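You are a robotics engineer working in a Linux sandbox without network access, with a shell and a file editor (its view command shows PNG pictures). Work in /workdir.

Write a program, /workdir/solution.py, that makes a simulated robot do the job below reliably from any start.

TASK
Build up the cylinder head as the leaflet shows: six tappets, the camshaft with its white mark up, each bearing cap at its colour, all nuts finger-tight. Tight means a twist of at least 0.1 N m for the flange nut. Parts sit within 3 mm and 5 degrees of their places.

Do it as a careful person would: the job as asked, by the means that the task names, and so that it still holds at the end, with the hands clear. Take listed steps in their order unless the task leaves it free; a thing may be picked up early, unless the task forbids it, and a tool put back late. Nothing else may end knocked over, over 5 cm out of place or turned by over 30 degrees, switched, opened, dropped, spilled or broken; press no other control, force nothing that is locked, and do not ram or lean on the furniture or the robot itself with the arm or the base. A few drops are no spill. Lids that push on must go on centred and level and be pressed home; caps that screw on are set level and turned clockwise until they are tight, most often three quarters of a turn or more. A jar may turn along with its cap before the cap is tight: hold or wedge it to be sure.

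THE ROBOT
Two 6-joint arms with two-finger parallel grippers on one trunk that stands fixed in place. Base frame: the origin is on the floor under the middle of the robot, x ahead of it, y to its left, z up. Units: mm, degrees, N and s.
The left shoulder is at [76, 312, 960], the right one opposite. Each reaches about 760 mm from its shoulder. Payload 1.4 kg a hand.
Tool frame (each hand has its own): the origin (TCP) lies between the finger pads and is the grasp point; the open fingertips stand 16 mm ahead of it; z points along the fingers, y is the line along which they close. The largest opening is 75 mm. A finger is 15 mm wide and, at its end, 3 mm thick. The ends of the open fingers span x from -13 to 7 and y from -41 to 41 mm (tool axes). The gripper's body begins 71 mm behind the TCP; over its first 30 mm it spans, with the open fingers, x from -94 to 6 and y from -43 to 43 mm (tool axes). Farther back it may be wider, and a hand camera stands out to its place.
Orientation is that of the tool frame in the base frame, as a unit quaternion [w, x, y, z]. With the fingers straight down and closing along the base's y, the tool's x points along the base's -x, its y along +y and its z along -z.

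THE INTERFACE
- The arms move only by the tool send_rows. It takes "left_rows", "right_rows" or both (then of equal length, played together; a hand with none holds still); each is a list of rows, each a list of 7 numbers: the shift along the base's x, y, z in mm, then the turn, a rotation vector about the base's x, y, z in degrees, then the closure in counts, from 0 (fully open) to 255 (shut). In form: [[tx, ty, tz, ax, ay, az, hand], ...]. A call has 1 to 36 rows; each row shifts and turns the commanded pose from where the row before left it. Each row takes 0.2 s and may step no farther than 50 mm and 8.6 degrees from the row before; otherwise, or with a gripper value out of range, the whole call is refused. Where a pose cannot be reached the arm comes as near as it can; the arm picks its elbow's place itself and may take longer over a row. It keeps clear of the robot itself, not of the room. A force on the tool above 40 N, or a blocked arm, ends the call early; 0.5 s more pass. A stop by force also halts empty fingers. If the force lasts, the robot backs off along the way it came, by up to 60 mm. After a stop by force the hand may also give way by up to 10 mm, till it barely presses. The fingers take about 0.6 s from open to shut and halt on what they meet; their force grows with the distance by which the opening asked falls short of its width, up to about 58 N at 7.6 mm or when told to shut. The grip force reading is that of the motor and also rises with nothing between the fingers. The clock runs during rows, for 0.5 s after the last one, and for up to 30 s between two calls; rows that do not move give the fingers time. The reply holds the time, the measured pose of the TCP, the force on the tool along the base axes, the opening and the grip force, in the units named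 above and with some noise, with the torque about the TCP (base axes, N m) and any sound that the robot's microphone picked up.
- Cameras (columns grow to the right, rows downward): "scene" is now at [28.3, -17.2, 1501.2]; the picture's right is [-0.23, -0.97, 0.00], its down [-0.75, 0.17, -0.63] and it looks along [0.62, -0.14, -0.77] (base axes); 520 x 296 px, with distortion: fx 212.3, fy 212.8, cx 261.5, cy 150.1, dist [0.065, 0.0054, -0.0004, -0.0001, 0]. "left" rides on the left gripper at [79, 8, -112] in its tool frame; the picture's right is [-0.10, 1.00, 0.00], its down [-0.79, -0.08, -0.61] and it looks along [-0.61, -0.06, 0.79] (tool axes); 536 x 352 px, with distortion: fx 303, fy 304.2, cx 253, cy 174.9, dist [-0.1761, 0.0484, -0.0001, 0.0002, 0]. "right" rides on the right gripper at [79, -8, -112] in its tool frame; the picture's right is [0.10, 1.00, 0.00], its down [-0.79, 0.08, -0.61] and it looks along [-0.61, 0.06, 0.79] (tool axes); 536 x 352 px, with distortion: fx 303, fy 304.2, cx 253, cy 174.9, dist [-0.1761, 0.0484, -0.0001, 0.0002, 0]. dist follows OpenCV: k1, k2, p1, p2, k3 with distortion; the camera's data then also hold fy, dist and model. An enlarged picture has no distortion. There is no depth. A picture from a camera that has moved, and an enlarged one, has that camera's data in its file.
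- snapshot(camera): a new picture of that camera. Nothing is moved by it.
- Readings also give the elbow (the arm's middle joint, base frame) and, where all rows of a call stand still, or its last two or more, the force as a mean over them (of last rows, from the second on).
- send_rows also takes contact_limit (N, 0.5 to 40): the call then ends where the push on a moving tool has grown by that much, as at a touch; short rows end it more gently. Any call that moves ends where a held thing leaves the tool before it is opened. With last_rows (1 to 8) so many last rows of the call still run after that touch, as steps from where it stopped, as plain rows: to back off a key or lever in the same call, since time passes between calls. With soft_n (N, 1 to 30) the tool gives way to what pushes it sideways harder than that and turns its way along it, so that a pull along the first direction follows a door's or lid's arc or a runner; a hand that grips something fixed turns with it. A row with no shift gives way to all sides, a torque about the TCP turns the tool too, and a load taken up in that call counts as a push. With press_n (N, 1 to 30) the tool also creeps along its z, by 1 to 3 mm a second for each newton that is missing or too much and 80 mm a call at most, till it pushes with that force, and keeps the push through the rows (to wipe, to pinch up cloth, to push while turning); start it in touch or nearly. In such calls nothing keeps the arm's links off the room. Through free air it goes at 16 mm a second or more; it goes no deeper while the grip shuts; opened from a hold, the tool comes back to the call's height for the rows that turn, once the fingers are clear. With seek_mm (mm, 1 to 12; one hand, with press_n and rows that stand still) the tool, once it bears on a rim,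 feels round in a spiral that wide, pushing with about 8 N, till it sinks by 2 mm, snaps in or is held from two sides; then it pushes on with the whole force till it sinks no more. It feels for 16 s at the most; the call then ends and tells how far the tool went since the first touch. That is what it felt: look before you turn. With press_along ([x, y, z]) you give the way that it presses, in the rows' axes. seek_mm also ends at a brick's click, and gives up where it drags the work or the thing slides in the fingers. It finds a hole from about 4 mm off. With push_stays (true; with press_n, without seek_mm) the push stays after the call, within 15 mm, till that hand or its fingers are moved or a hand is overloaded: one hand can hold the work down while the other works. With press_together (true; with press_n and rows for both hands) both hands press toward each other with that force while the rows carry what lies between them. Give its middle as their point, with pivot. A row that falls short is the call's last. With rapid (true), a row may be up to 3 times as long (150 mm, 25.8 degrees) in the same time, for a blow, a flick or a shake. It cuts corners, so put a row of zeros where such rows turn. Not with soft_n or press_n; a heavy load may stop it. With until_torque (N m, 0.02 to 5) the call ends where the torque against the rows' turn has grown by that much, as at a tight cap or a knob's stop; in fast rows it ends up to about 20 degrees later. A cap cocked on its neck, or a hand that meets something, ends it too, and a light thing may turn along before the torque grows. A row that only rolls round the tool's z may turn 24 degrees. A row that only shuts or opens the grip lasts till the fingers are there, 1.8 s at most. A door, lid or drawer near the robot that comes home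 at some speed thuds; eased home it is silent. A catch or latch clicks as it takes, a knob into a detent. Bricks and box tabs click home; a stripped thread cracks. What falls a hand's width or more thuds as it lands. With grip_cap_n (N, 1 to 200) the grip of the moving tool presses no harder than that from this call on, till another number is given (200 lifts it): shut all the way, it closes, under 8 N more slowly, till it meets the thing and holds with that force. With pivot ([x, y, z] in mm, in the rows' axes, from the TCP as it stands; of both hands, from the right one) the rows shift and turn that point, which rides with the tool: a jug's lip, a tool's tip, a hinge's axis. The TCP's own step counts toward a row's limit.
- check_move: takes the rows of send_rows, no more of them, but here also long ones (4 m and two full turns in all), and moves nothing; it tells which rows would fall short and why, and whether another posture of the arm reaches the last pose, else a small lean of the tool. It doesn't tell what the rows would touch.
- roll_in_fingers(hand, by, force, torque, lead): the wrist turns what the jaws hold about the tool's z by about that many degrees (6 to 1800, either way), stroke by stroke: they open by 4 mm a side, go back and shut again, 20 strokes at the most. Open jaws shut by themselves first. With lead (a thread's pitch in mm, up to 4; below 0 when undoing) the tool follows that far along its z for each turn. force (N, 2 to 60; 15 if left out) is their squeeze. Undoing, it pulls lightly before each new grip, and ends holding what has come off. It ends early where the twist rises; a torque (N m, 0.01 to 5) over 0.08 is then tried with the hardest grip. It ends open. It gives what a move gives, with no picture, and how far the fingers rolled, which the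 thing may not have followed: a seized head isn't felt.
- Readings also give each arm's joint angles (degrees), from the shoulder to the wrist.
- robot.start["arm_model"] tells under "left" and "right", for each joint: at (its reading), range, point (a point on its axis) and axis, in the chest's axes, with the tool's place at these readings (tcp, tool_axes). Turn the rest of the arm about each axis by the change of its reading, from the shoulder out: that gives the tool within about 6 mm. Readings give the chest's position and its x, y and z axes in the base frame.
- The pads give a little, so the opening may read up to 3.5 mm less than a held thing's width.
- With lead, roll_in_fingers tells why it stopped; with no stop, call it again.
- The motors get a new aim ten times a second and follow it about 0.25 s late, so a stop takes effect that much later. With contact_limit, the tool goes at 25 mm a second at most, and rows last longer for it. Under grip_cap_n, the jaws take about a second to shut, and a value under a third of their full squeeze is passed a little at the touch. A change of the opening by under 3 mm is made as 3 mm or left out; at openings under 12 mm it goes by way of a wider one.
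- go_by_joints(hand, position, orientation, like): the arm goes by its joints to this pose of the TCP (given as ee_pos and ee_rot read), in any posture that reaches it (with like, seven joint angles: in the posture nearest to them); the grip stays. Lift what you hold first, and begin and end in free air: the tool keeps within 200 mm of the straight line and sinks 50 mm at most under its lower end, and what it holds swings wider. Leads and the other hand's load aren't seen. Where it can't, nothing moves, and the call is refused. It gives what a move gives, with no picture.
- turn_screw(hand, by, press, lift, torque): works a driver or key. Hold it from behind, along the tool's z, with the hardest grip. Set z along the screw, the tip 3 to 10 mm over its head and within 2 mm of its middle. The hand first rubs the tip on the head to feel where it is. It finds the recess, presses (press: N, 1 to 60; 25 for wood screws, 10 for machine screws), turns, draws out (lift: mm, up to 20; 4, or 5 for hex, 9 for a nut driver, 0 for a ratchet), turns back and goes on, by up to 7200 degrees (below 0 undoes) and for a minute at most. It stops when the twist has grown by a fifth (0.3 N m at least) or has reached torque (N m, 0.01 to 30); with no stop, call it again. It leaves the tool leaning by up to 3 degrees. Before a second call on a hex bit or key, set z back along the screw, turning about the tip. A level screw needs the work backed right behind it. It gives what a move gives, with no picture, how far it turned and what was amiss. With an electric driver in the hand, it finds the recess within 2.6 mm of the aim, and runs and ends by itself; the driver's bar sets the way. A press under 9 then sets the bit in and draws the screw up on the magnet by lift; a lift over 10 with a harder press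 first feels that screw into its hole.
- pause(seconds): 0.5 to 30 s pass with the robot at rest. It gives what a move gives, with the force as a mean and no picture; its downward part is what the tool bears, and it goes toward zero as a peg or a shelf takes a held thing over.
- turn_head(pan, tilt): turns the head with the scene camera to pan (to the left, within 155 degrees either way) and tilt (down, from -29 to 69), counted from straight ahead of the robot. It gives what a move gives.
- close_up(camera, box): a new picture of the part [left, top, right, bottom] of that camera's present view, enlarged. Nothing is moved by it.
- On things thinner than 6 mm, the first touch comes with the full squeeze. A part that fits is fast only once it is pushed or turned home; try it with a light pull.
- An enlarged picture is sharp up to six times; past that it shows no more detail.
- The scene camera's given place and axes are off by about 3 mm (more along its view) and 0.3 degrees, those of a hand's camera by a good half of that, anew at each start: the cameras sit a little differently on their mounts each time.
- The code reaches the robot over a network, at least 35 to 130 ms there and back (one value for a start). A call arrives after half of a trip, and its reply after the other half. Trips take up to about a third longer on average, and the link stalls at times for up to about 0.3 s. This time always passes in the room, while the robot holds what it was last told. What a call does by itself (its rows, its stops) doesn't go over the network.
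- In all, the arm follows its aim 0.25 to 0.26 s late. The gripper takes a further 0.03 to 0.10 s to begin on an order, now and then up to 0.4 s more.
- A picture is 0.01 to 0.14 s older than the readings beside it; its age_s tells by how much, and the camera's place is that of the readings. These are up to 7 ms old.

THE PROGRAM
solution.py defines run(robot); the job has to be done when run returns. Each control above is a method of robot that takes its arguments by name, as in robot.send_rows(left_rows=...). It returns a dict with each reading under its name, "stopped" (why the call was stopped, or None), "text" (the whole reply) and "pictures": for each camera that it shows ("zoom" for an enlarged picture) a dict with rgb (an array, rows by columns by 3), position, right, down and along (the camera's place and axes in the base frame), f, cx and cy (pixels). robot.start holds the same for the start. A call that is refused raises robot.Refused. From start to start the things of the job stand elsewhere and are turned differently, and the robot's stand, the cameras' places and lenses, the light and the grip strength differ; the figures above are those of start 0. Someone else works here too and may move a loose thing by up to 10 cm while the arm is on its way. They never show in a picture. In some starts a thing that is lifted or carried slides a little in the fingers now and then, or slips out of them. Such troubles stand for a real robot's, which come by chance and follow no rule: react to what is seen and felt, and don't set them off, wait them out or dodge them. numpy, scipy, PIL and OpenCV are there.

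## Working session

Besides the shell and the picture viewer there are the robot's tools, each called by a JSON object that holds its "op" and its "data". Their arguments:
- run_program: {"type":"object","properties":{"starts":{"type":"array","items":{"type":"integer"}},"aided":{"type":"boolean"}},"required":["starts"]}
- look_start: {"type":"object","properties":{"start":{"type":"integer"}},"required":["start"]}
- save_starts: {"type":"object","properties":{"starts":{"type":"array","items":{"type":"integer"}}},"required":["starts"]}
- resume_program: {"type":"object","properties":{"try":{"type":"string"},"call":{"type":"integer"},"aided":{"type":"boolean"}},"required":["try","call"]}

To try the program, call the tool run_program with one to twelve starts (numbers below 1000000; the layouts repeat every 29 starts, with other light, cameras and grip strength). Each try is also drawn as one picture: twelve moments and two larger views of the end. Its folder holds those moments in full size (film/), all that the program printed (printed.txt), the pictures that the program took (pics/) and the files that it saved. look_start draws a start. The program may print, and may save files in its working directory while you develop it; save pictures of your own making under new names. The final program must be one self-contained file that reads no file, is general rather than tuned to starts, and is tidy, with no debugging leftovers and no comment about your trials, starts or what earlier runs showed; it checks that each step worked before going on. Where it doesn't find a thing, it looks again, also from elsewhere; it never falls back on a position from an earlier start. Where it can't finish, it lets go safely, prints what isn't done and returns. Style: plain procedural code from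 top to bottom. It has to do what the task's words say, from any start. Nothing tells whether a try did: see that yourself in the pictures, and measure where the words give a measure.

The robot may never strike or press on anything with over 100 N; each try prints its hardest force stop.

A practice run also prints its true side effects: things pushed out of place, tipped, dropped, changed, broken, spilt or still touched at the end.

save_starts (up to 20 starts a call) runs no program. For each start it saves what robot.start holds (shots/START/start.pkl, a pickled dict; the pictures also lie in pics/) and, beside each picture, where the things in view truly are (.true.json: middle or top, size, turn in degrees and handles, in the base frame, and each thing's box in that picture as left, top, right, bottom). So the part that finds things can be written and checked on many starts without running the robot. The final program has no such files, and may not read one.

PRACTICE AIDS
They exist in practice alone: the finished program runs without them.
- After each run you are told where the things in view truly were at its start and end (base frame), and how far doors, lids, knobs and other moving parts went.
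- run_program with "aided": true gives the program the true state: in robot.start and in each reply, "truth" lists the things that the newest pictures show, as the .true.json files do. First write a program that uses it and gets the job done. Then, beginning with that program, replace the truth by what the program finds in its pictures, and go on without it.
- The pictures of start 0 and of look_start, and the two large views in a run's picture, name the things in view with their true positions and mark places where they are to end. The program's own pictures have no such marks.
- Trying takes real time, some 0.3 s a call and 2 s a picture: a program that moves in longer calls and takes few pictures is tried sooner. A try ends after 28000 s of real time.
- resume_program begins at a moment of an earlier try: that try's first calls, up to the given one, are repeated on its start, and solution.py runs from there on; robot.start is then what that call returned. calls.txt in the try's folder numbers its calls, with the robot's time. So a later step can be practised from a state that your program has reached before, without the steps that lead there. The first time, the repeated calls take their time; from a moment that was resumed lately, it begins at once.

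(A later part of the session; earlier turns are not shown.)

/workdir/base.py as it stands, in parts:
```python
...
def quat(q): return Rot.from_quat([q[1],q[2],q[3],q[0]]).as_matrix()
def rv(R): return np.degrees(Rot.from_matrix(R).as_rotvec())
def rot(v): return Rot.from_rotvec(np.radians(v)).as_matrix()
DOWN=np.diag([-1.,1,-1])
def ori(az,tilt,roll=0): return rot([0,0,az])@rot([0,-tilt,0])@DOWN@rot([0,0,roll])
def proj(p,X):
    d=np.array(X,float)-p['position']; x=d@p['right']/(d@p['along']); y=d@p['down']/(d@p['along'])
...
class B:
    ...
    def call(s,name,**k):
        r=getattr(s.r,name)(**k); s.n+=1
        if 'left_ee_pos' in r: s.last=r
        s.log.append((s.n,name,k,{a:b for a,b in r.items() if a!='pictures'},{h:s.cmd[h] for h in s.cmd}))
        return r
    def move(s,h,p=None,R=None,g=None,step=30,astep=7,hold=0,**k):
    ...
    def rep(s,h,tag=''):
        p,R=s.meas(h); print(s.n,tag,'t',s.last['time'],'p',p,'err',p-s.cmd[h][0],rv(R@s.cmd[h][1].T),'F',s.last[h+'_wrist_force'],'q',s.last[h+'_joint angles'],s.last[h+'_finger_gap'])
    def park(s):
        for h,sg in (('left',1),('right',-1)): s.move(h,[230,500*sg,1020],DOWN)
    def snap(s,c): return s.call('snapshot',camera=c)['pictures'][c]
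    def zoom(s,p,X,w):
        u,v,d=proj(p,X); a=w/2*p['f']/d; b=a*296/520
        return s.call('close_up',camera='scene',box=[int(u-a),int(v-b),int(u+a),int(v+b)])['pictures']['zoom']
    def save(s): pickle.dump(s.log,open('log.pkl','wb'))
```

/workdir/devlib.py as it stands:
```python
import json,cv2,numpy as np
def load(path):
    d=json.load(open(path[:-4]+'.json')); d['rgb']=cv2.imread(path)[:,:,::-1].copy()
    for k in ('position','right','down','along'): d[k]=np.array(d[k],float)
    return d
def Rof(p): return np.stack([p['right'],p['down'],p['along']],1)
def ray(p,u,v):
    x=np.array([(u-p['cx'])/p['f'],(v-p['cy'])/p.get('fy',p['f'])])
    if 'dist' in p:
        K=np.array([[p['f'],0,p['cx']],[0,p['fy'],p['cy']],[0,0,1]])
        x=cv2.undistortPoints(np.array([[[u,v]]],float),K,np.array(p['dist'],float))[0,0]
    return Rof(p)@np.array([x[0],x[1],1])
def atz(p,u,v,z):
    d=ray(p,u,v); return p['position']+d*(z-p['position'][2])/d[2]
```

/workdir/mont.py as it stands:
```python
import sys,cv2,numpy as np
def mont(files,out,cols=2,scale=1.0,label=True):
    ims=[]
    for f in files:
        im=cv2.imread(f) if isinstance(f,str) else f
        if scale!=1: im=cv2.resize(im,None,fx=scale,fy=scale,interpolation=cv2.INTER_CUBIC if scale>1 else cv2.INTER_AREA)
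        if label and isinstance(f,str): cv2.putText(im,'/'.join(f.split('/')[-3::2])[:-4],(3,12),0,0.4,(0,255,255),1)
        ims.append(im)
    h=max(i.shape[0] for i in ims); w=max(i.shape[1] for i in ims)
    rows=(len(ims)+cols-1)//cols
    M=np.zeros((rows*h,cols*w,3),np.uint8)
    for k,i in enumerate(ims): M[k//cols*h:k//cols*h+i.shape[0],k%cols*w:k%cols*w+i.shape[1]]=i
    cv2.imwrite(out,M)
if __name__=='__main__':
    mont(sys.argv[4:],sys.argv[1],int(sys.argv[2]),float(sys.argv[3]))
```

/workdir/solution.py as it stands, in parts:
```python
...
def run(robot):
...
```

```bash
cd /workdir; d=$(ls -d runs/*|tail -1); cat $d/printed.txt | head -60; ls $d/pics/*.png | xargs -n1 basename | tr '\n' ' '
```

```text
2  t 5.5 p [ 226.   495.7 1017.8] err [-4.  -4.3 -2.2] [-0.3  0.3  0.5] F [-3.1, -2.7, -2.0] q [-43.0, 4.2, 0.0, 91.6, 84.6, 90.0, -42.6] 75.0
3 zero t 6.3 p [ 226.   495.8 1017.8] err [-4.  -4.2 -2.2] [-0.3  0.3  0.5] F [-2.9, -2.4, -2.0] q [-43.0, 4.2, 0.0, 91.6, 84.6, 90.0, -42.6] 75.0
4 zero t 7.1 p [ 226.1  495.8 1017.9] err [-3.9 -4.2 -2.1] [-0.3  0.3  0.5] F [-2.6, -2.7, -2.5] q [-43.0, 4.2, 0.0, 91.6, 84.6, 90.0, -42.6] 75.0
7 show t 12.1 p [ 297.    89.4 1047.1] err [-3.   9.4 -2.9] [1.4 1.  1.5] F [-3.3, 1.1, -2.5] q [30.7, -4.1, 0.0, 96.6, 65.2, 57.7, -50.9] 75.0
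9 show t 13.7 p [298.8  77.8 998.8] err [-1.2 -2.2 -1.2] [-1.7  0.3 -1. ] F [-1.8, 2.8, -2.3] q [43.7, 11.3, 0.0, 86.8, 72.9, 82.5, -36.7] 75.0
11 show t 16.6 p [ 398.1  123.2 1088.7] err [ -1.9   3.2 -11.3] [0.9 2.9 1.5] F [1.2, -1.6, 0.7] q [37.8, -24.2, 0.0, 132.0, 5.4, 98.3, -85.8] 75.0
13 show t 19.9 p [ 402.8  119.8 1097.8] err [ 2.8 -0.2 -2.2] [ 2.2 -0.3 -0.2] F [1.5, -2.0, 1.7] q [26.8, -25.2, 0.0, 131.9, -5.9, 87.1, -2.7] 75.0
15 show t 22.9 p [336.4 121.4 998.4] err [ 6.4  1.4 -1.6] [-0.3 -1.6 -0.3] F [-3.9, 3.0, -3.6] q [31.7, 21.4, 0.0, 74.7, 82.5, 90.6, 11.3] 75.0
17  t 24.4 p [420.8  66.  981.9] err [-9.2  6.   1.9] [0.3 1.5 1. ] F [-4.2, 2.8, -2.5] q [32.9, 28.2, 0.0, 68.5, 64.8, 90.9, 3.8] 75.0
[1, 0, 0] [[ 4.8  5.3  7.2  9.2 10.7 14.3 14.5 14.7]
 [-2.4 -2.5 -2.8 -3.4 -3.9 -6.1 -6.1 -6.1]
 [ 1.3  0.8  1.6  1.7  2.1  3.2  3.1  3. ]]
25  t 30.8 p [435.5  59.9 984.9] err [-2.5 -0.1  4.9] [-0.6 -0.6  0.4] F [-3.4, 3.1, -2.0] q [32.6, 30.0, 0.0, 65.4, 63.8, 90.8, 2.9] 75.0
[0, -1, 0] [[-0.1  1.6  1.3  2.   2.   2.5  3.   3.2]
 [-0.6 -1.4 -2.5 -3.  -3.  -3.6 -4.6 -4.7]
 [-1.2 -0.7 -0.6 -0.6 -0.6 -0.3  0.3 -0.6]]
33  t 37.0 p [438.7  55.2 984.3] err [0.7 3.2 4.3] [-0.7 -0.6  0.2] F [-5.2, 4.3, -3.3] q [32.9, 31.4, 0.0, 63.3, 64.4, 90.9, 3.0] 75.0
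[0, 0, -1] [[ 0.   0.   0.1  0.   0.   0.3  1.   0.7]
 [-0.2 -0.3 -0.6 -0.8 -0.8 -1.  -2.4 -2.7]
 [ 0.   0.  -1.9 -2.  -2.  -2.  -2.3 -3.2]]
41  t 43.4 p [439.4  52.5 981.1] err [1.4 0.5 9.1] [-0.6 -0.6  0. ] F [0.2, -0.6, 1.5] q [33.1, 31.7, 0.0, 63.7, 63.7, 90.9, 3.0] 75.0
[-1, 0, 0] [[ -0.6  -0.7  -2.2  -3.7  -4.2  -4.7  -6.1  -6.8]
 [  0.3   0.1   0.8   0.4   0.8   0.4  -0.4   0.2]
 [ -1.7  -1.7  -4.5  -6.4  -8.   -9.2 -10.4 -12.9]]
49  t 49.7 p [432.6  52.7 968.2] err [ 2.6  0.7 -3.8] [ 0.2  0.7 -0.1] F [3.6, -2.1, 1.1] q [33.6, 31.6, 0.0, 66.4, 62.7, 90.9, 3.3] 75.0
[0, 1, 0] [[-0.6 -0.4 -0.4 -1.2 -0.9 -1.5 -1.8 -1.6]
 [ 0.5  0.7  0.6  2.5  2.8  3.5  4.   4.1]
 [-1.2 -1.4 -1.4 -3.9 -3.9 -4.4 -4.  -4.1]]
57  t 56.1 p [431.   56.8 964.1] err [ 1.  -3.2 -7.9] [ 0.5  1.3 -0. ] F [4.2, -4.7, 1.4] q [33.3, 31.2, 0.0, 68.0, 62.1, 90.9, 3.2] 75.0
[0, 0, 1] [[ 0.   0.   0.   0.   0.1  0.  -0.7 -1.3]
 [ 0.1  0.1  0.1  0.2  0.3  0.4  0.8  1.5]
 [ 0.   0.1  0.2  0.3  0.8  1.   1.   1.6]]
65  t 62.3 p [429.7  58.3 965.7] err [ -0.3  -1.7 -14.3] [0.6 1.5 0. ] F [-0.6, 0.6, -2.6] q [33.2, 31.1, 0.0, 67.8, 62.7, 90.9, 3.2] 75.0
66 view t 63.5 p [460.8  63.  930.9] err [-9.2  3.   0.9] [1.  0.9 0.6] F [-6.3, 3.3, -1.4] q [30.7, 36.8, 0.0, 66.6, 57.9, 90.7, 1.1] 75.0
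71 view t 65.4 p [461.8   1.6 922.7] err [-8.2  1.6  2.7] [-0.1  1.3 -2.4] F [-4.9, 3.9, -1.1] q [39.4, 38.7, 0.0, 66.9, 50.7, 106.8, 33.5] 75.0
76 view t 67.5 p [471.  -35.4 926.8] err [1.  4.6 6.8] [ 0.  -0.6  2.1] F [-4.9, 5.2, -1.3] q [39.5, 41.4, 0.0, 62.8, 45.4, 91.1, 1.2] 75.0
81 view t 69.6 p [451.4  75.7 925.5] err [ 1.4 -4.3  5.5] [-0.7 -1.2  1.6] F [-6.5, 3.7, -1.9] q [31.0, 41.5, 0.0, 59.5, 69.7, 84.0, -37.1] 75.0
86 view t 72.6 p [420.9  19.1 918.8] err [  0.9  -0.9 -11.2] [ 0.2  1.2 -2.1] F [3.6, -2.8, -1.2] q [37.7, 41.0, 0.0, 61.8, 65.9, 98.1, 34.9] 75.0
91 view t 74.9 p [424.3  56.3 901.8] err [-45.7  -3.7   1.8] [ 1.2  9.3 -0.6] F [-15.1, 1.6, 15.6] q [32.8, 16.7, 0.0, 108.4, 18.4, 88.4, 4.2] 74.4
time: 74.9
left_ee_pos: [424.3, 56.3, 901.8]
left_ee_rot: [0.293, 0.239, 0.919, -0.111]
left_wrist_force: [-15.1, 1.6, 15.6]
left_torque: [0.44, -0.12, 0.61]
left_finger_gap: 74.4
left_grip_force: 0.1
left_joint angles: [32.8, 16.7, 0.0, 108.4, 18.4, 88.4, 4.2]
left_elbow: [140.9, 248.0, 1213.0]
right_ee_pos: [227.4, -501.8, 1018.0]
right_ee_rot: [-0.004, 0.001, 1.0, -0.001]
right_wrist_force: [0.1, 0.2, -0.9]
right_torque: [-0.03, -0.01, -0.05]
right_finger_gap: 75.0
right_grip_force: 0.1
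right_joint angles: [-43.5, 5.2, 0.0, 90.6, 84.5, 90.5, -43.3]
right_elbow: [92.0, -330.1, 1223.1]
left joints allow a turn about the tool's z of: [120.0, -120.0]
chest position: [-0.7, 0.2, 959.9]
chest axes: [[1.0, 0.0, 0.0007], [0.0, 1.0, -0.0001], [-0.0007, 0.0001, 1.0]]
head pan, tilt: [10.0, 50.1]
000_left.png 000_right.png 000_scene.png 007_scene.png 009_zoom.png 012_zoom.png 014_zoom.png 017_zoom.png 019_zoom.png 078_left.png 079_zoom.png 080_zoom.png 081_zoom.png 083_left.png 084_zoom.png 085_zoom.png 086_zoom.png 088_left.png 089_zoom.png 090_zoom.png 091_zoom.png 094_left.png 095_zoom.png 096_zoom.png 097_zoom.png 099_left.png 100_zoom.png 101_zoom.png 102_zoom.png 105_left.png 106_zoom.png 107_zoom.png 108_zoom.png 
```

```bash
cd /workdir; d=runs/006_start2; head -24 $d/calls.txt | tr '\n' ';'; python3 mont.py tmp/a.png 3 1 $d/pics/{007_scene,009_zoom,012_zoom,014_zoom,017_zoom,019_zoom,078_left,083_left,088_left,094_left,099_left,105_left}.png
```

```text
1 2.8 s send_rows;2 5.5 s send_rows;3 6.3 s send_rows;4 7.1 s send_rows;5 8.4 s turn_head;6 8.5 s snapshot;7 12.1 s send_rows;8 12.2 s close_up;9 13.7 s send_rows;10 13.8 s close_up;11 16.6 s send_rows;12 16.7 s close_up;13 19.9 s send_rows;14 19.9 s close_up;15 22.9 s send_rows;16 23.0 s close_up;17 24.4 s send_rows;18 25.1 s send_rows;19 26.0 s send_rows;20 26.8 s send_rows;21 27.6 s send_rows;22 28.4 s send_rows;23 29.1 s send_rows;24 29.9 s send_rows;
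```

View /workdir/tmp/a.png

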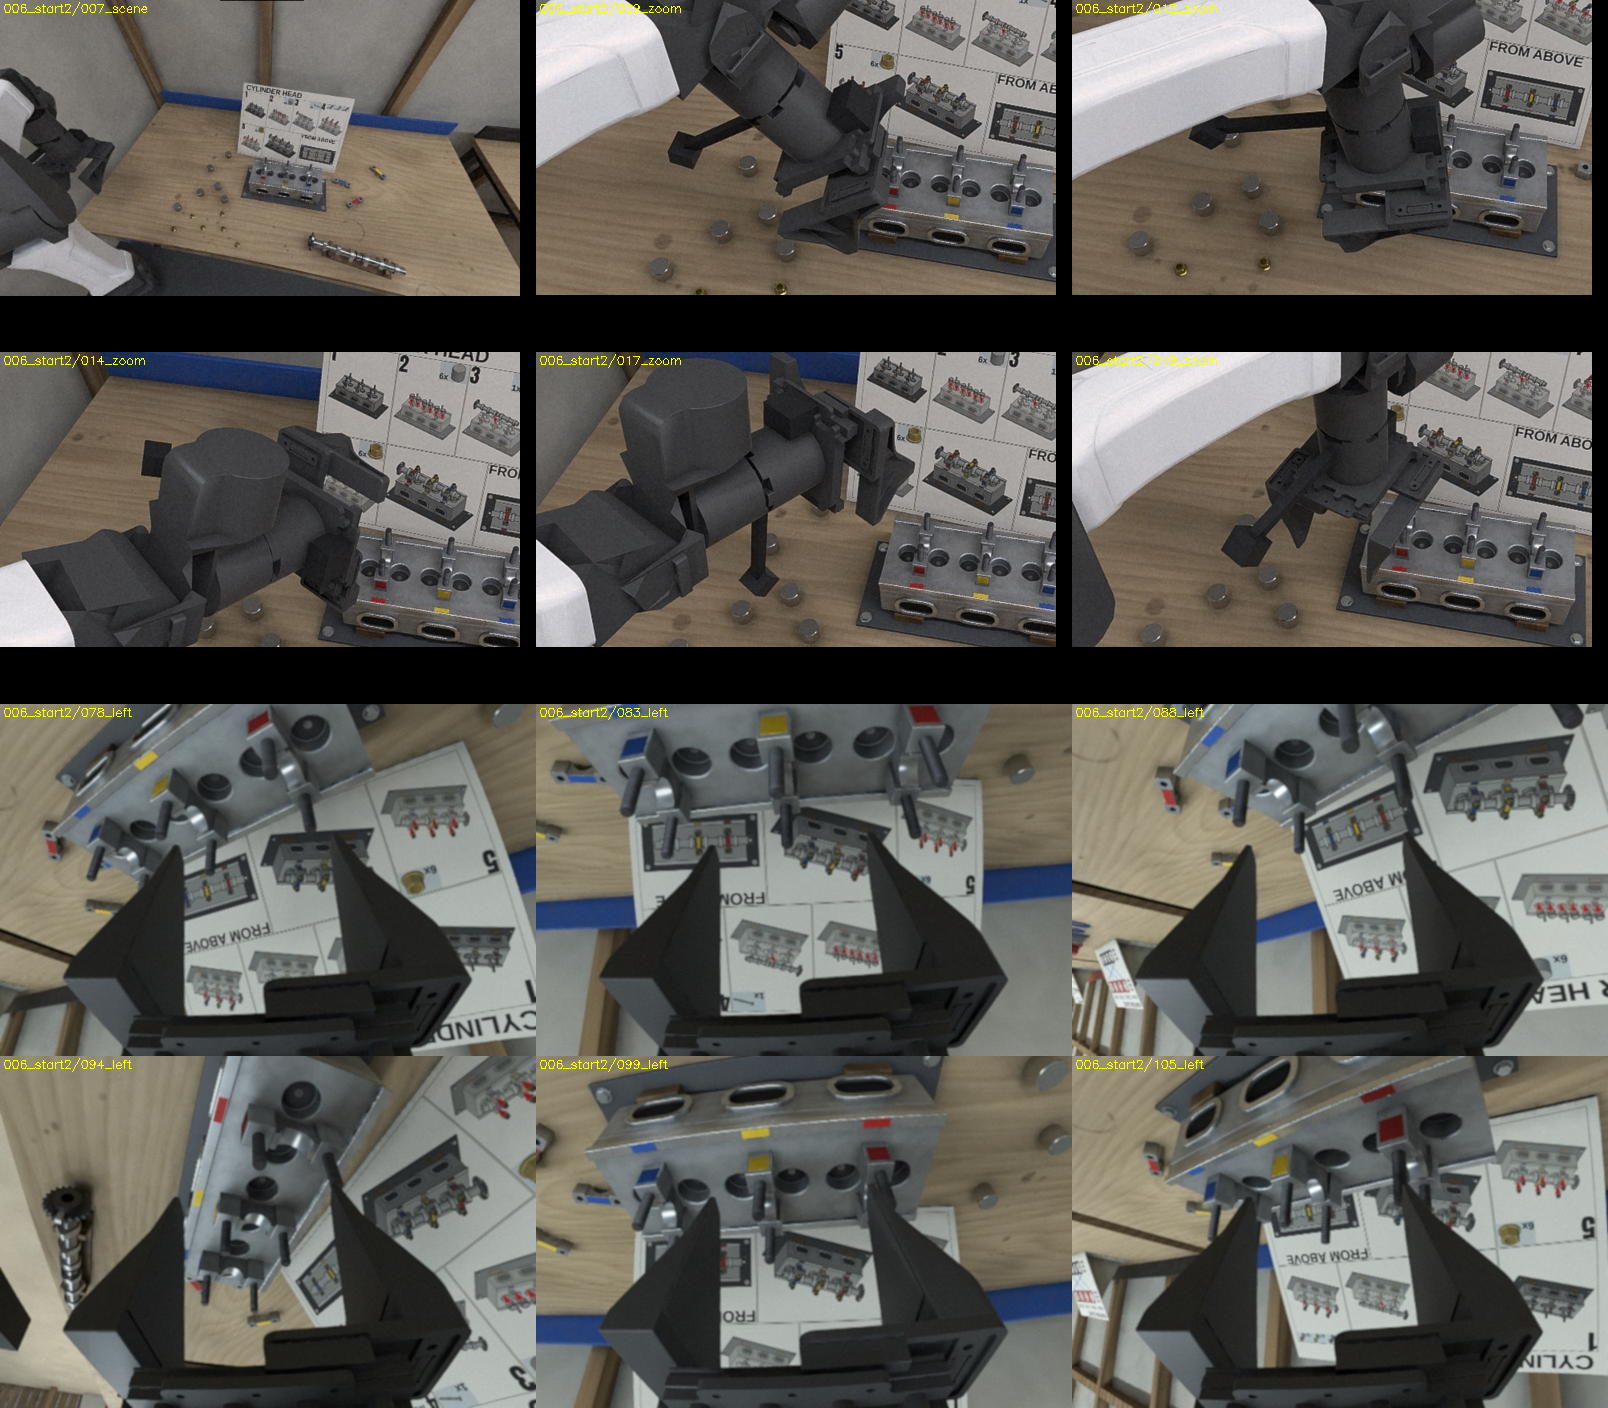

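```bash
cd /workdir; d=runs/006_start2; python3 mont.py tmp/a.png 2 1.5 $d/pics/{100_zoom,101_zoom,106_zoom,107_zoom,096_zoom,097_zoom}.png
```

```text
(no output)
```

View /workdir/tmp/a.png

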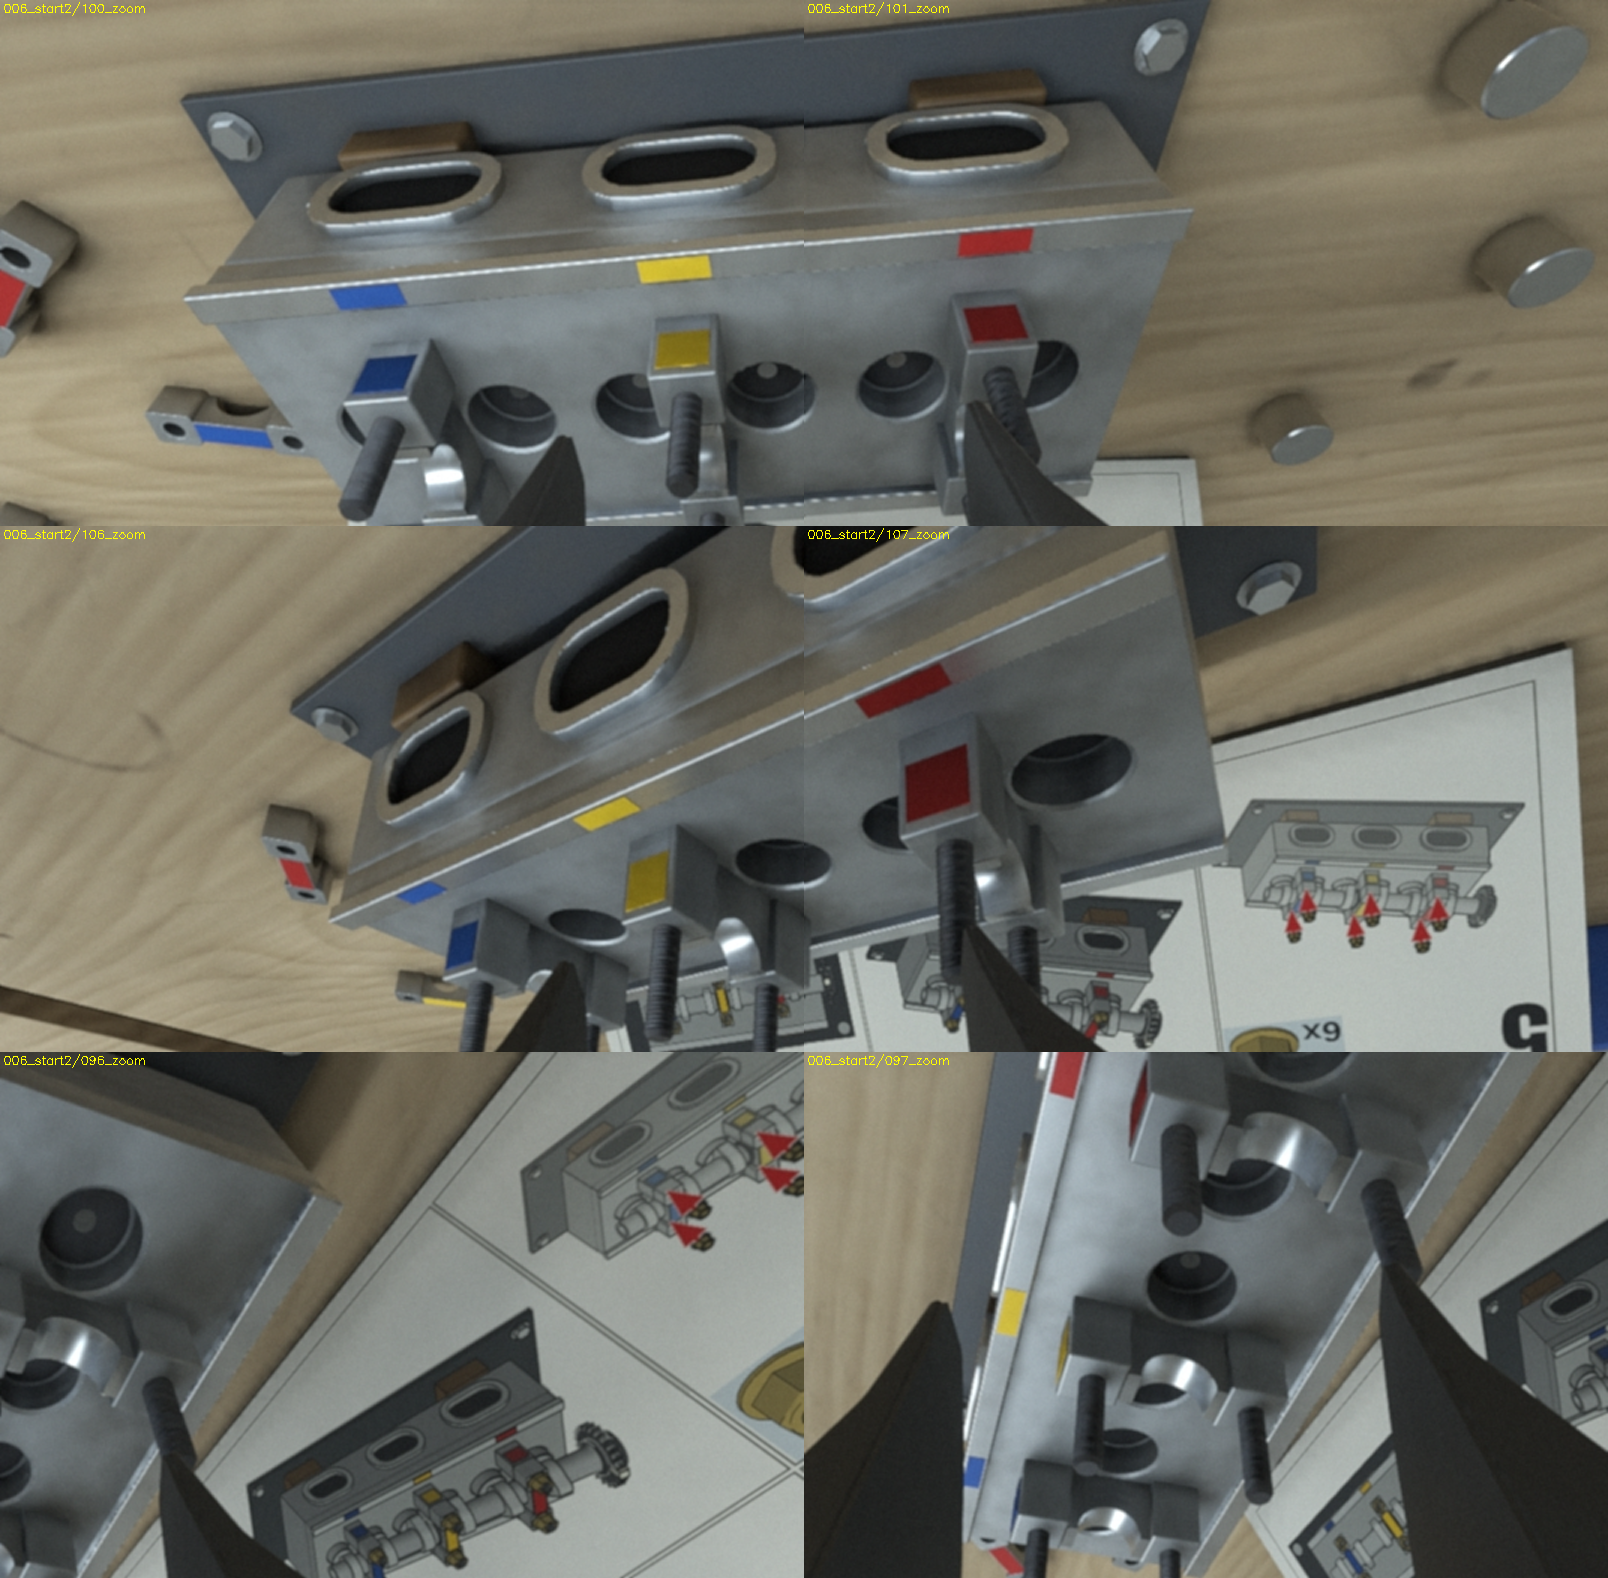

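```bash
cd /workdir; cat > ba0.py <<'E'
from devlib import *
from scipy.optimize import least_squares
from scipy.spatial.transform import Rotation as Rot
np.set_printoptions(precision=2,suppress=True,linewidth=170)
G=dict(pz=-82,px=70,py=160,r1=55,r0=46,rl=130,rh=2,m1=54,m0=46,mw=9,p1=33,p0=15,pw=9,ph=26,cw=7,c0=6,c1=22,sx=24,sh=60)
def mark(y): return [f'-m1,{y}-mw,rh',f'-m1,{y}+mw,rh',f'-m0,{y}+mw,rh',f'-m0,{y}-mw,rh']
def sq(y): return [f'-p1-.2,{y}-cw,c0',f'-p1-.2,{y}+cw,c0',f'-p1-.2,{y}+cw,c1',f'-p1-.2,{y}-cw,c1']
d='runs/006_start2/pics/'
O=[('A',d+'100_zoom.png',(0,0),['-px,-py,pz','-r1,-rl,rh','-r0,-rl,rh']+mark(-80)+mark(0)+sq(-80)+sq(0)+['-p1,-pw,0','-p1,pw,0','-p1,-pw,ph','-p1,pw,ph','-sx,-80,sh','-sx,0,sh','0,-60,0','0,20,0'],
 [(183,97),(186,298),(203,323),(331,290),(399,285),(406,305),(340,311),(637,260),(710,255),(712,278),(639,283),(365,358),(419,354),(406,388),(352,394),(656,333),(711,329),(709,365),(654,369),(654,319),(715,315),(648,378),(714,372),(356,506),(682,484),(512,416),(770,396)]),
('A',d+'101_zoom.png',(804,0),mark(80)+sq(80)+['-r1,rl,rh','-r0,rl,rh','0,60,0'],[(960,234),(1033,229),(1030,252),(958,257),(964,309),(1021,305),(1030,338),(972,343),(1192,211),(1184,238),(901,383)]),
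('B',d+'106_zoom.png',(0,526),['-px,-py,pz','-r1,-rl,rh']+mark(-80)+mark(0)+sq(0)+sq(-80)+['-sx,0,sh','0,-60,0','0,20,0'],[(292,709),(331,919),(397,891),(432,881),(447,893),(411,905),(573,816),(626,797),(640,812),(587,831),(632,861),(669,848),(667,899),(626,912),(455,927),(478,920),(473,956),(448,963),(660,1036),(587,927),(783,863)]),
('B',d+'107_zoom.png',(804,526),mark(80)+sq(80)+['0,100,0','-r1,rl,rh','-sx,80,sh'],[(856,701),(943,664),(952,684),(867,720),(905,768),(968,744),(970,808),(908,829),(1071,769),(1166,556),(953,972)]),
('C',d+'097_zoom.png',(804,1052),mark(0)+mark(-80)+['-sx,80,sh','-sx,0,sh','sx,0,sh','0,60,0','-p0,-pw,ph','-p1,-pw,ph'],[(996,1333),(1003,1289),(1026,1292),(1019,1336),(963,1484),(967,1457),(985,1459),(980,1486),(1182,1222),(1087,1467),(1260,1496),(1191,1284),(1126,1379),(1068,1375)]),
('C',d+'096_zoom.png',(0,1052),['0,100,0','r1,rl,rh','r0,rl,rh'],[(91,1238),(341,1206),(312,1196)]),
('S','runs/004_start0/pics/004_zoom.png',(780,0),['-px,py,pz','-px,-py,pz','px,py,pz','0,100,0','0,60,0','0,20,0','0,-20,0','0,-60,0','0,-100,0','sx,80,sh','sx,0,sh','sx,-80,sh','-sx,80,sh','-sx,0,sh','-sx,-80,sh'],[(850,362),(1348,270),(838,190),(914,173),(981,162),(1046,152),(1110,141),(1173,131),(1236,120),(930,77),(1064,57),(1195,36),(937,137),(1077,114),(1212,92)])]
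V=['A','B','C','S'];H={'A':[480,0,826],'B':[480,0,826],'C':[480,0,826],'S':[636,-50,826]}
pics=[load(o[1]) for o in O]
def res(x):
    g=dict(zip(G,x[24:]));r=[]
    for o,p in zip(O,pics):
        k=V.index(o[0])*6; X=np.array([eval(e,g.copy()) for e in o[3]],float)
        R=Rot.from_rotvec(np.radians(x[k+3:k+6])).as_matrix()@Rof(p)
        c=(X+H[o[0]]-p['position']-x[k:k+3])@R
        uv=c[:,:2]/c[:,2:]*p['f']+[p['cx'],p['cy']]
        r.append((uv-((np.array(o[4])-o[2]+.5)/1.5-.5)).ravel())
    return np.concatenate(r)
s=least_squares(res,np.r_[np.zeros(24),list(G.values())],loss='soft_l1')
print(s.x[:24].reshape(4,6)); print({k:round(float(v),1) for k,v in zip(G,s.x[24:])}); print(np.abs(s.fun).mean(),np.abs(s.fun).max())
E
python3 ba0.py
```

```text
[[ 5.36  0.68 -5.31 -0.52  0.68  1.46]
 [ 1.1  -0.29 -4.47 -1.3   1.91  0.39]
 [-1.51  2.01 -6.29 -0.52  0.3   1.76]
 [14.8   5.94  3.05 -0.51  0.88 -0.04]]
{'pz': -84.1, 'px': 69.2, 'py': 158.9, 'r1': 53.0, 'r0': 45.3, 'rl': 126.9, 'rh': 4.6, 'm1': 51.5, 'm0': 45.5, 'mw': 9.0, 'p1': 31.7, 'p0': 11.5, 'pw': 8.2, 'ph': 22.2, 'cw': 7.1, 'c0': 8.0, 'c1': 22.4, 'sx': 24.0, 'sh': 55.2}
1.4613506846165933 73.38666700934314
```

```bash
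cd /workdir
python3 - <<'E'
from devlib import *
from mont import mont
for s in range(12,29):
    p=load(f'shots/{s}/pics/000_scene.png')
    xs=np.arange(760,340,-1.5);ys=np.arange(260,-300,-1.5)
    X=np.stack(np.broadcast_arrays(xs[:,None],ys[None,:],826.),-1)-p['position']
    c=X@Rof(p); x=c[...,0]/c[...,2];y=c[...,1]/c[...,2];k=1+.065*(x*x+y*y)
    u=p['cx']+p['f']*x*k; v=p['cy']+p['fy']*y*k
    im=cv2.remap(p['rgb'][:,:,::-1],u.astype('f4'),v.astype('f4'),cv2.INTER_CUBIC)
    for x in range(400,760,50): a=int((760-x)/1.5); cv2.line(im,(0,a),(400,a),(0,160,160)); cv2.putText(im,str(x),(0,a-2),0,.4,(0,255,255))
    for y in range(-200,260,100): a=int((260-y)/1.5); cv2.line(im,(a,260),(a,420),(0,255,255)); cv2.putText(im,str(y),(a+2,275),0,.4,(0,255,255))
    cv2.imwrite(f'tmp/o{s}.png',im)
mont([f'tmp/o{s}.png' for s in range(12,29)],'tmp/a.png',5,0.85)
E
```

```text
(no output)
```

View /workdir/tmp/a.png

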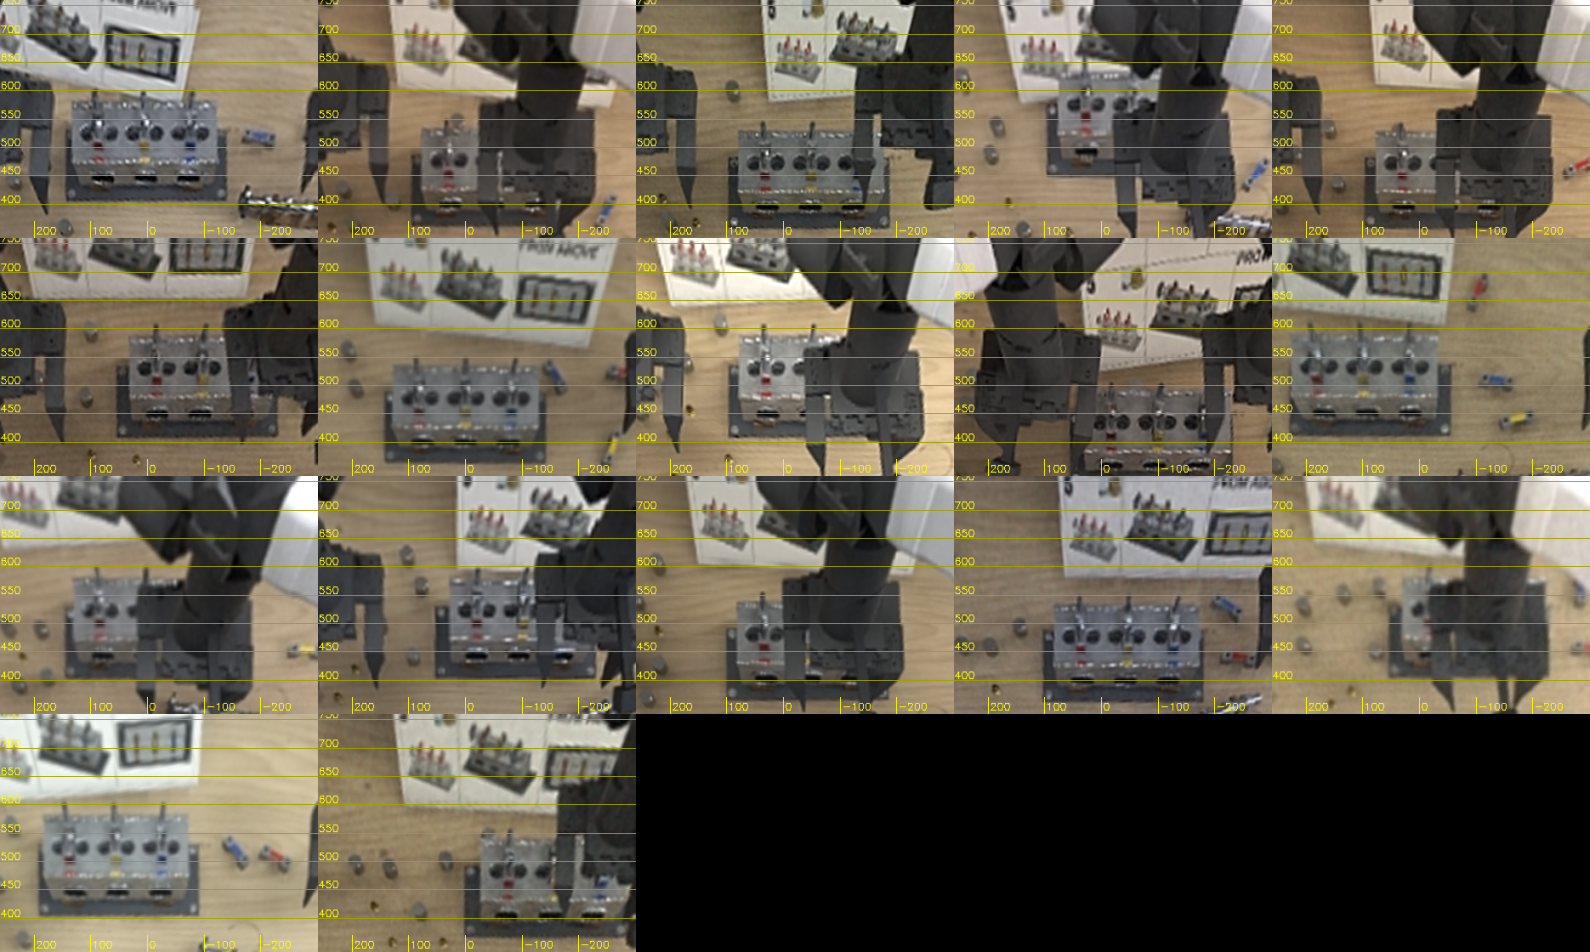

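```bash
cd /workdir
python3 - <<'E'
import cv2,numpy as np
for s in range(29):
    o=[]
    for c in ('scene','left','right'):
        g=cv2.imread(f'shots/{s}/pics/000_{c}.png',0).astype('f4')
        a=cv2.GaussianBlur(g,(0,0),.7); b=cv2.GaussianBlur(g,(0,0),2)
        ga=np.hypot(cv2.Sobel(a,5,1,0),cv2.Sobel(a,5,0,1)); gb=np.hypot(cv2.Sobel(b,5,1,0),cv2.Sobel(b,5,0,1))
        m=gb>np.percentile(gb,99)
        o.append('%.2f/%.1f'%(np.percentile(ga[m],90)/np.percentile(gb[m],90),np.median(np.abs(g-cv2.blur(g,(3,3))))))
    print(s,*o,end=' | ')
E
cat > ik.py <<'E'
def fk(h,q,frames=False):
    sg=1 if h=='left' else -1
    R=rot([0,0,-sg*q[0]]); p=np.array([60,300*sg,960.]); pts=[p]; axs=[np.array([0,0,-sg*1.])]
    for off,ax,a in (([20,0,0],[0,1,0],q[1]),([0,0,264],[0,1,0],q[2]),([-60,0,245],[0,1,0],q[3]),([0,0,74],[-sg,0,0],q[4]-90),([0,0,35.3],[0,0,-sg],q[5])):
        p=p+R@off; pts.append(p); axs.append(R@ax); R=R@rot(np.array(ax)*a)
    p=p+R@[44,0,131]
    return (p,R,np.array(pts),np.array(axs)) if frames else (p,R)
def joints(r,h): q=r[h+'_joint angles']; return np.array(q[:2]+q[3:])
def jac(h,q):
    p,R,pts,axs=fk(h,q,True); return np.vstack([np.cross(axs,p-pts).T*np.pi/180,axs.T])
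def ik(h,p,R,q):
    q=np.array(q,float)
    for i in range(30):
        p0,R0=fk(h,q); d=np.linalg.solve(jac(h,q),np.r_[p-p0,rv(R@R0.T)]); q+=d*min(1,15/abs(d).max())
        if abs(d).max()<1e-4: break
    return q
E
cat base.py ik.py > dev.py; python3 - <<'E'
from dev import *
for s in range(4):
  d=pickle.load(open(f'shots/{s}/start.pkl','rb'))
  for h in ('left','right'):
    p,R=fk(h,joints(d,h)); print(p-d[h+'_ee_pos'],rv(R@quat(d[h+'_ee_rot']).T))
for r in pickle.load(open('runs/006_start2/log.pkl','rb'))[6:16:2]:
    d=r[3];h='left';p,R=fk(h,joints(d,h)); print(p-d[h+'_ee_pos'],rv(R@quat(d[h+'_ee_rot']).T))
E
```

```text
0 1.94/1.3 1.90/1.4 1.85/0.7 | 1 1.95/0.9 1.97/1.2 1.82/0.8 | 2 1.90/1.6 1.65/0.8 2.25/0.7 | 3 2.04/0.9 1.81/0.8 1.81/1.1 | 4 1.89/1.0 1.82/1.1 1.94/0.7 | 5 2.02/1.6 1.76/0.9 1.88/1.4 | 6 1.90/1.3 2.05/0.7 1.90/0.8 | 7 2.00/1.2 2.09/1.3 1.81/1.4 | 8 1.96/1.7 2.19/1.1 2.01/1.4 | 9 2.01/1.0 1.79/0.8 2.09/1.2 | 10 2.10/1.1 2.15/1.0 1.72/0.6 | 11 2.07/1.6 1.77/0.8 1.94/0.8 | 12 2.12/1.3 1.89/1.3 1.72/0.9 | 13 1.93/0.9 1.92/1.3 1.94/0.9 | 14 2.05/1.6 2.09/0.8 2.12/1.3 | 15 2.06/1.0 2.16/0.9 1.96/0.8 | 16 1.96/1.3 1.99/0.7 2.19/0.8 | 17 1.99/1.6 2.04/1.0 2.25/1.3 | 18 1.85/0.9 1.99/1.4 2.00/1.4 | 19 2.10/0.8 1.99/0.7 1.98/1.0 | 20 2.02/1.0 1.99/1.3 2.13/0.9 | 21 1.86/1.7 2.14/0.7 1.90/0.8 | 22 1.90/0.9 1.76/0.8 1.96/1.3 | 23 2.03/0.8 1.82/1.0 2.01/1.1 | 24 1.91/0.8 2.03/0.7 2.12/1.2 | 25 1.98/1.7 2.09/0.7 1.91/0.6 | 26 1.91/1.6 1.92/0.6 1.93/1.3 | 27 1.86/0.7 1.79/0.9 2.00/1.2 | 28 1.93/1.7 2.26/0.8 1.93/0.9 | [0.1 0.1 0. ] [-0.  0.  0.]
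[ 0.2 -0.   0.1] [ 0.  -0.1  0. ]
[ 0.2  0.1 -0.2] [-0.1  0.  -0. ]
[ 0.2  0.3 -0.1] [0. 0. 0.]
[ 0.2 -0.3  0.1] [-0.  -0.1 -0.1]
[-0.1  0.1  0.2] [-0.1  0.  -0. ]
[-0.2 -0.2 -0. ] [-0.1  0.1 -0.1]
[-0.1  0.4 -0.3] [-0.  0.  0.]
[-0.1  0.1 -0.5] [0. 0. 0.]
[-0.2  0.3  0.1] [-0. -0. -0.]
[-0.  -0.1 -0.1] [ 0.  -0.1 -0. ]
[-0. -0. -0.] [ 0.  -0.   0.1]
[-0.1 -0.2 -0.3] [ 0.1  0.1 -0.1]
```

```bash
cd /workdir
python3 - <<'E'
s=open('base.py').read()
s=s.replace("        return r\n    def move","        for c,p in r.get('pictures',{}).items():\n            os.makedirs('my',exist_ok=True); pickle.dump(dict(p,cam=k.get('camera'),read={a:b for a,b in s.last.items() if a!='pictures'},tag=s.tag),open('my/%03d.pkl'%s.n,'wb'))\n        return r\n    def move").replace("s.n=0;","s.n=0; s.tag='';")
open('base.py','w').write(s)
E
cat base.py ik.py > dev.py; cp dev.py solution.py; cat >> solution.py <<'E'
def run(robot):
    b=B(robot); b.park()
    b.call('turn_head',pan=0,tilt=57); p=b.snap('scene'); b.tag='scenehead'; b.zoom(p,[475,-50,820],480)
    H=np.array([475,-50,826.])
    full=[0,0,536,352]
    for h,sg in (('left',1),('right',-1)):
        b.move(h,[380,150*sg-50,1000],ori(-30*sg,15))
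        for d,az,t in (([-60,60,100],-30,15),([-70,0,100],0,20),([-50,-40,100],-40,30),([-30,100,100],-80,10),([-20,130,100],-110,0),([0,110,100],-140,-15),([-50,60,100],10,10),([-40,20,100],-30,45),([-90,0,110],-20,0),([-20,60,100],-60,30)):
            b.move(h,H+np.array(d)*[1,sg,1],ori(az*sg,t),hold=2); b.rep(h,'view'); b.tag='head'
            for box in (full,[30,0,298,176],[238,0,506,176]): b.call('close_up',camera=h,box=box)
        b.move(h,[430,60*sg-50,960],ori(-10*sg,60)); b.tag='fingers'
        for g in (0,85,166,211,255):
            b.move(h,g=g,hold=4); b.rep(h,'gap'); b.call('close_up',camera=h,box=full); b.call('close_up',camera=h,box=[150,110,360,248])
        b.move(h,[380,150*sg-50,1000],ori(-30*sg,15),g=0)
        things=[([486,161,752],0),([382,191,745],0),([442,275,752],0)] if h=='left' else [([523,-318,749],22),([364,-250,749],19),([256,-215,775],-4),([256,-120,775],-4),([256,-300,775],-4)]
        for X,az in things:
            for t in (5,35):
                b.move(h,np.array(X)+[-30,0,80],ori(az,t),hold=2); b.tag='part'; b.rep(h,'part')
                b.call('close_up',camera=h,box=full); b.call('close_up',camera=h,box=[120,0,388,176])
        b.move(h,[400,250*sg,950],ori(0,25))
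        q0=ik(h,*b.cmd[h],joints(b.last,h)); rng=np.random.default_rng(1); b.tag='fric'
        dq=np.zeros(6)
        for i in range(70):
            dq=np.clip(dq+rng.normal(size=6)*[.6,.6,.6,1,1,1]*(3 if i%7==0 else 1),-5,5)
            b.move(h,*fk(h,q0+dq),hold=(i%3))
        b.move(h,[230,500*sg,1020],DOWN)
    b.save()
E
```

```text
(no output)
```

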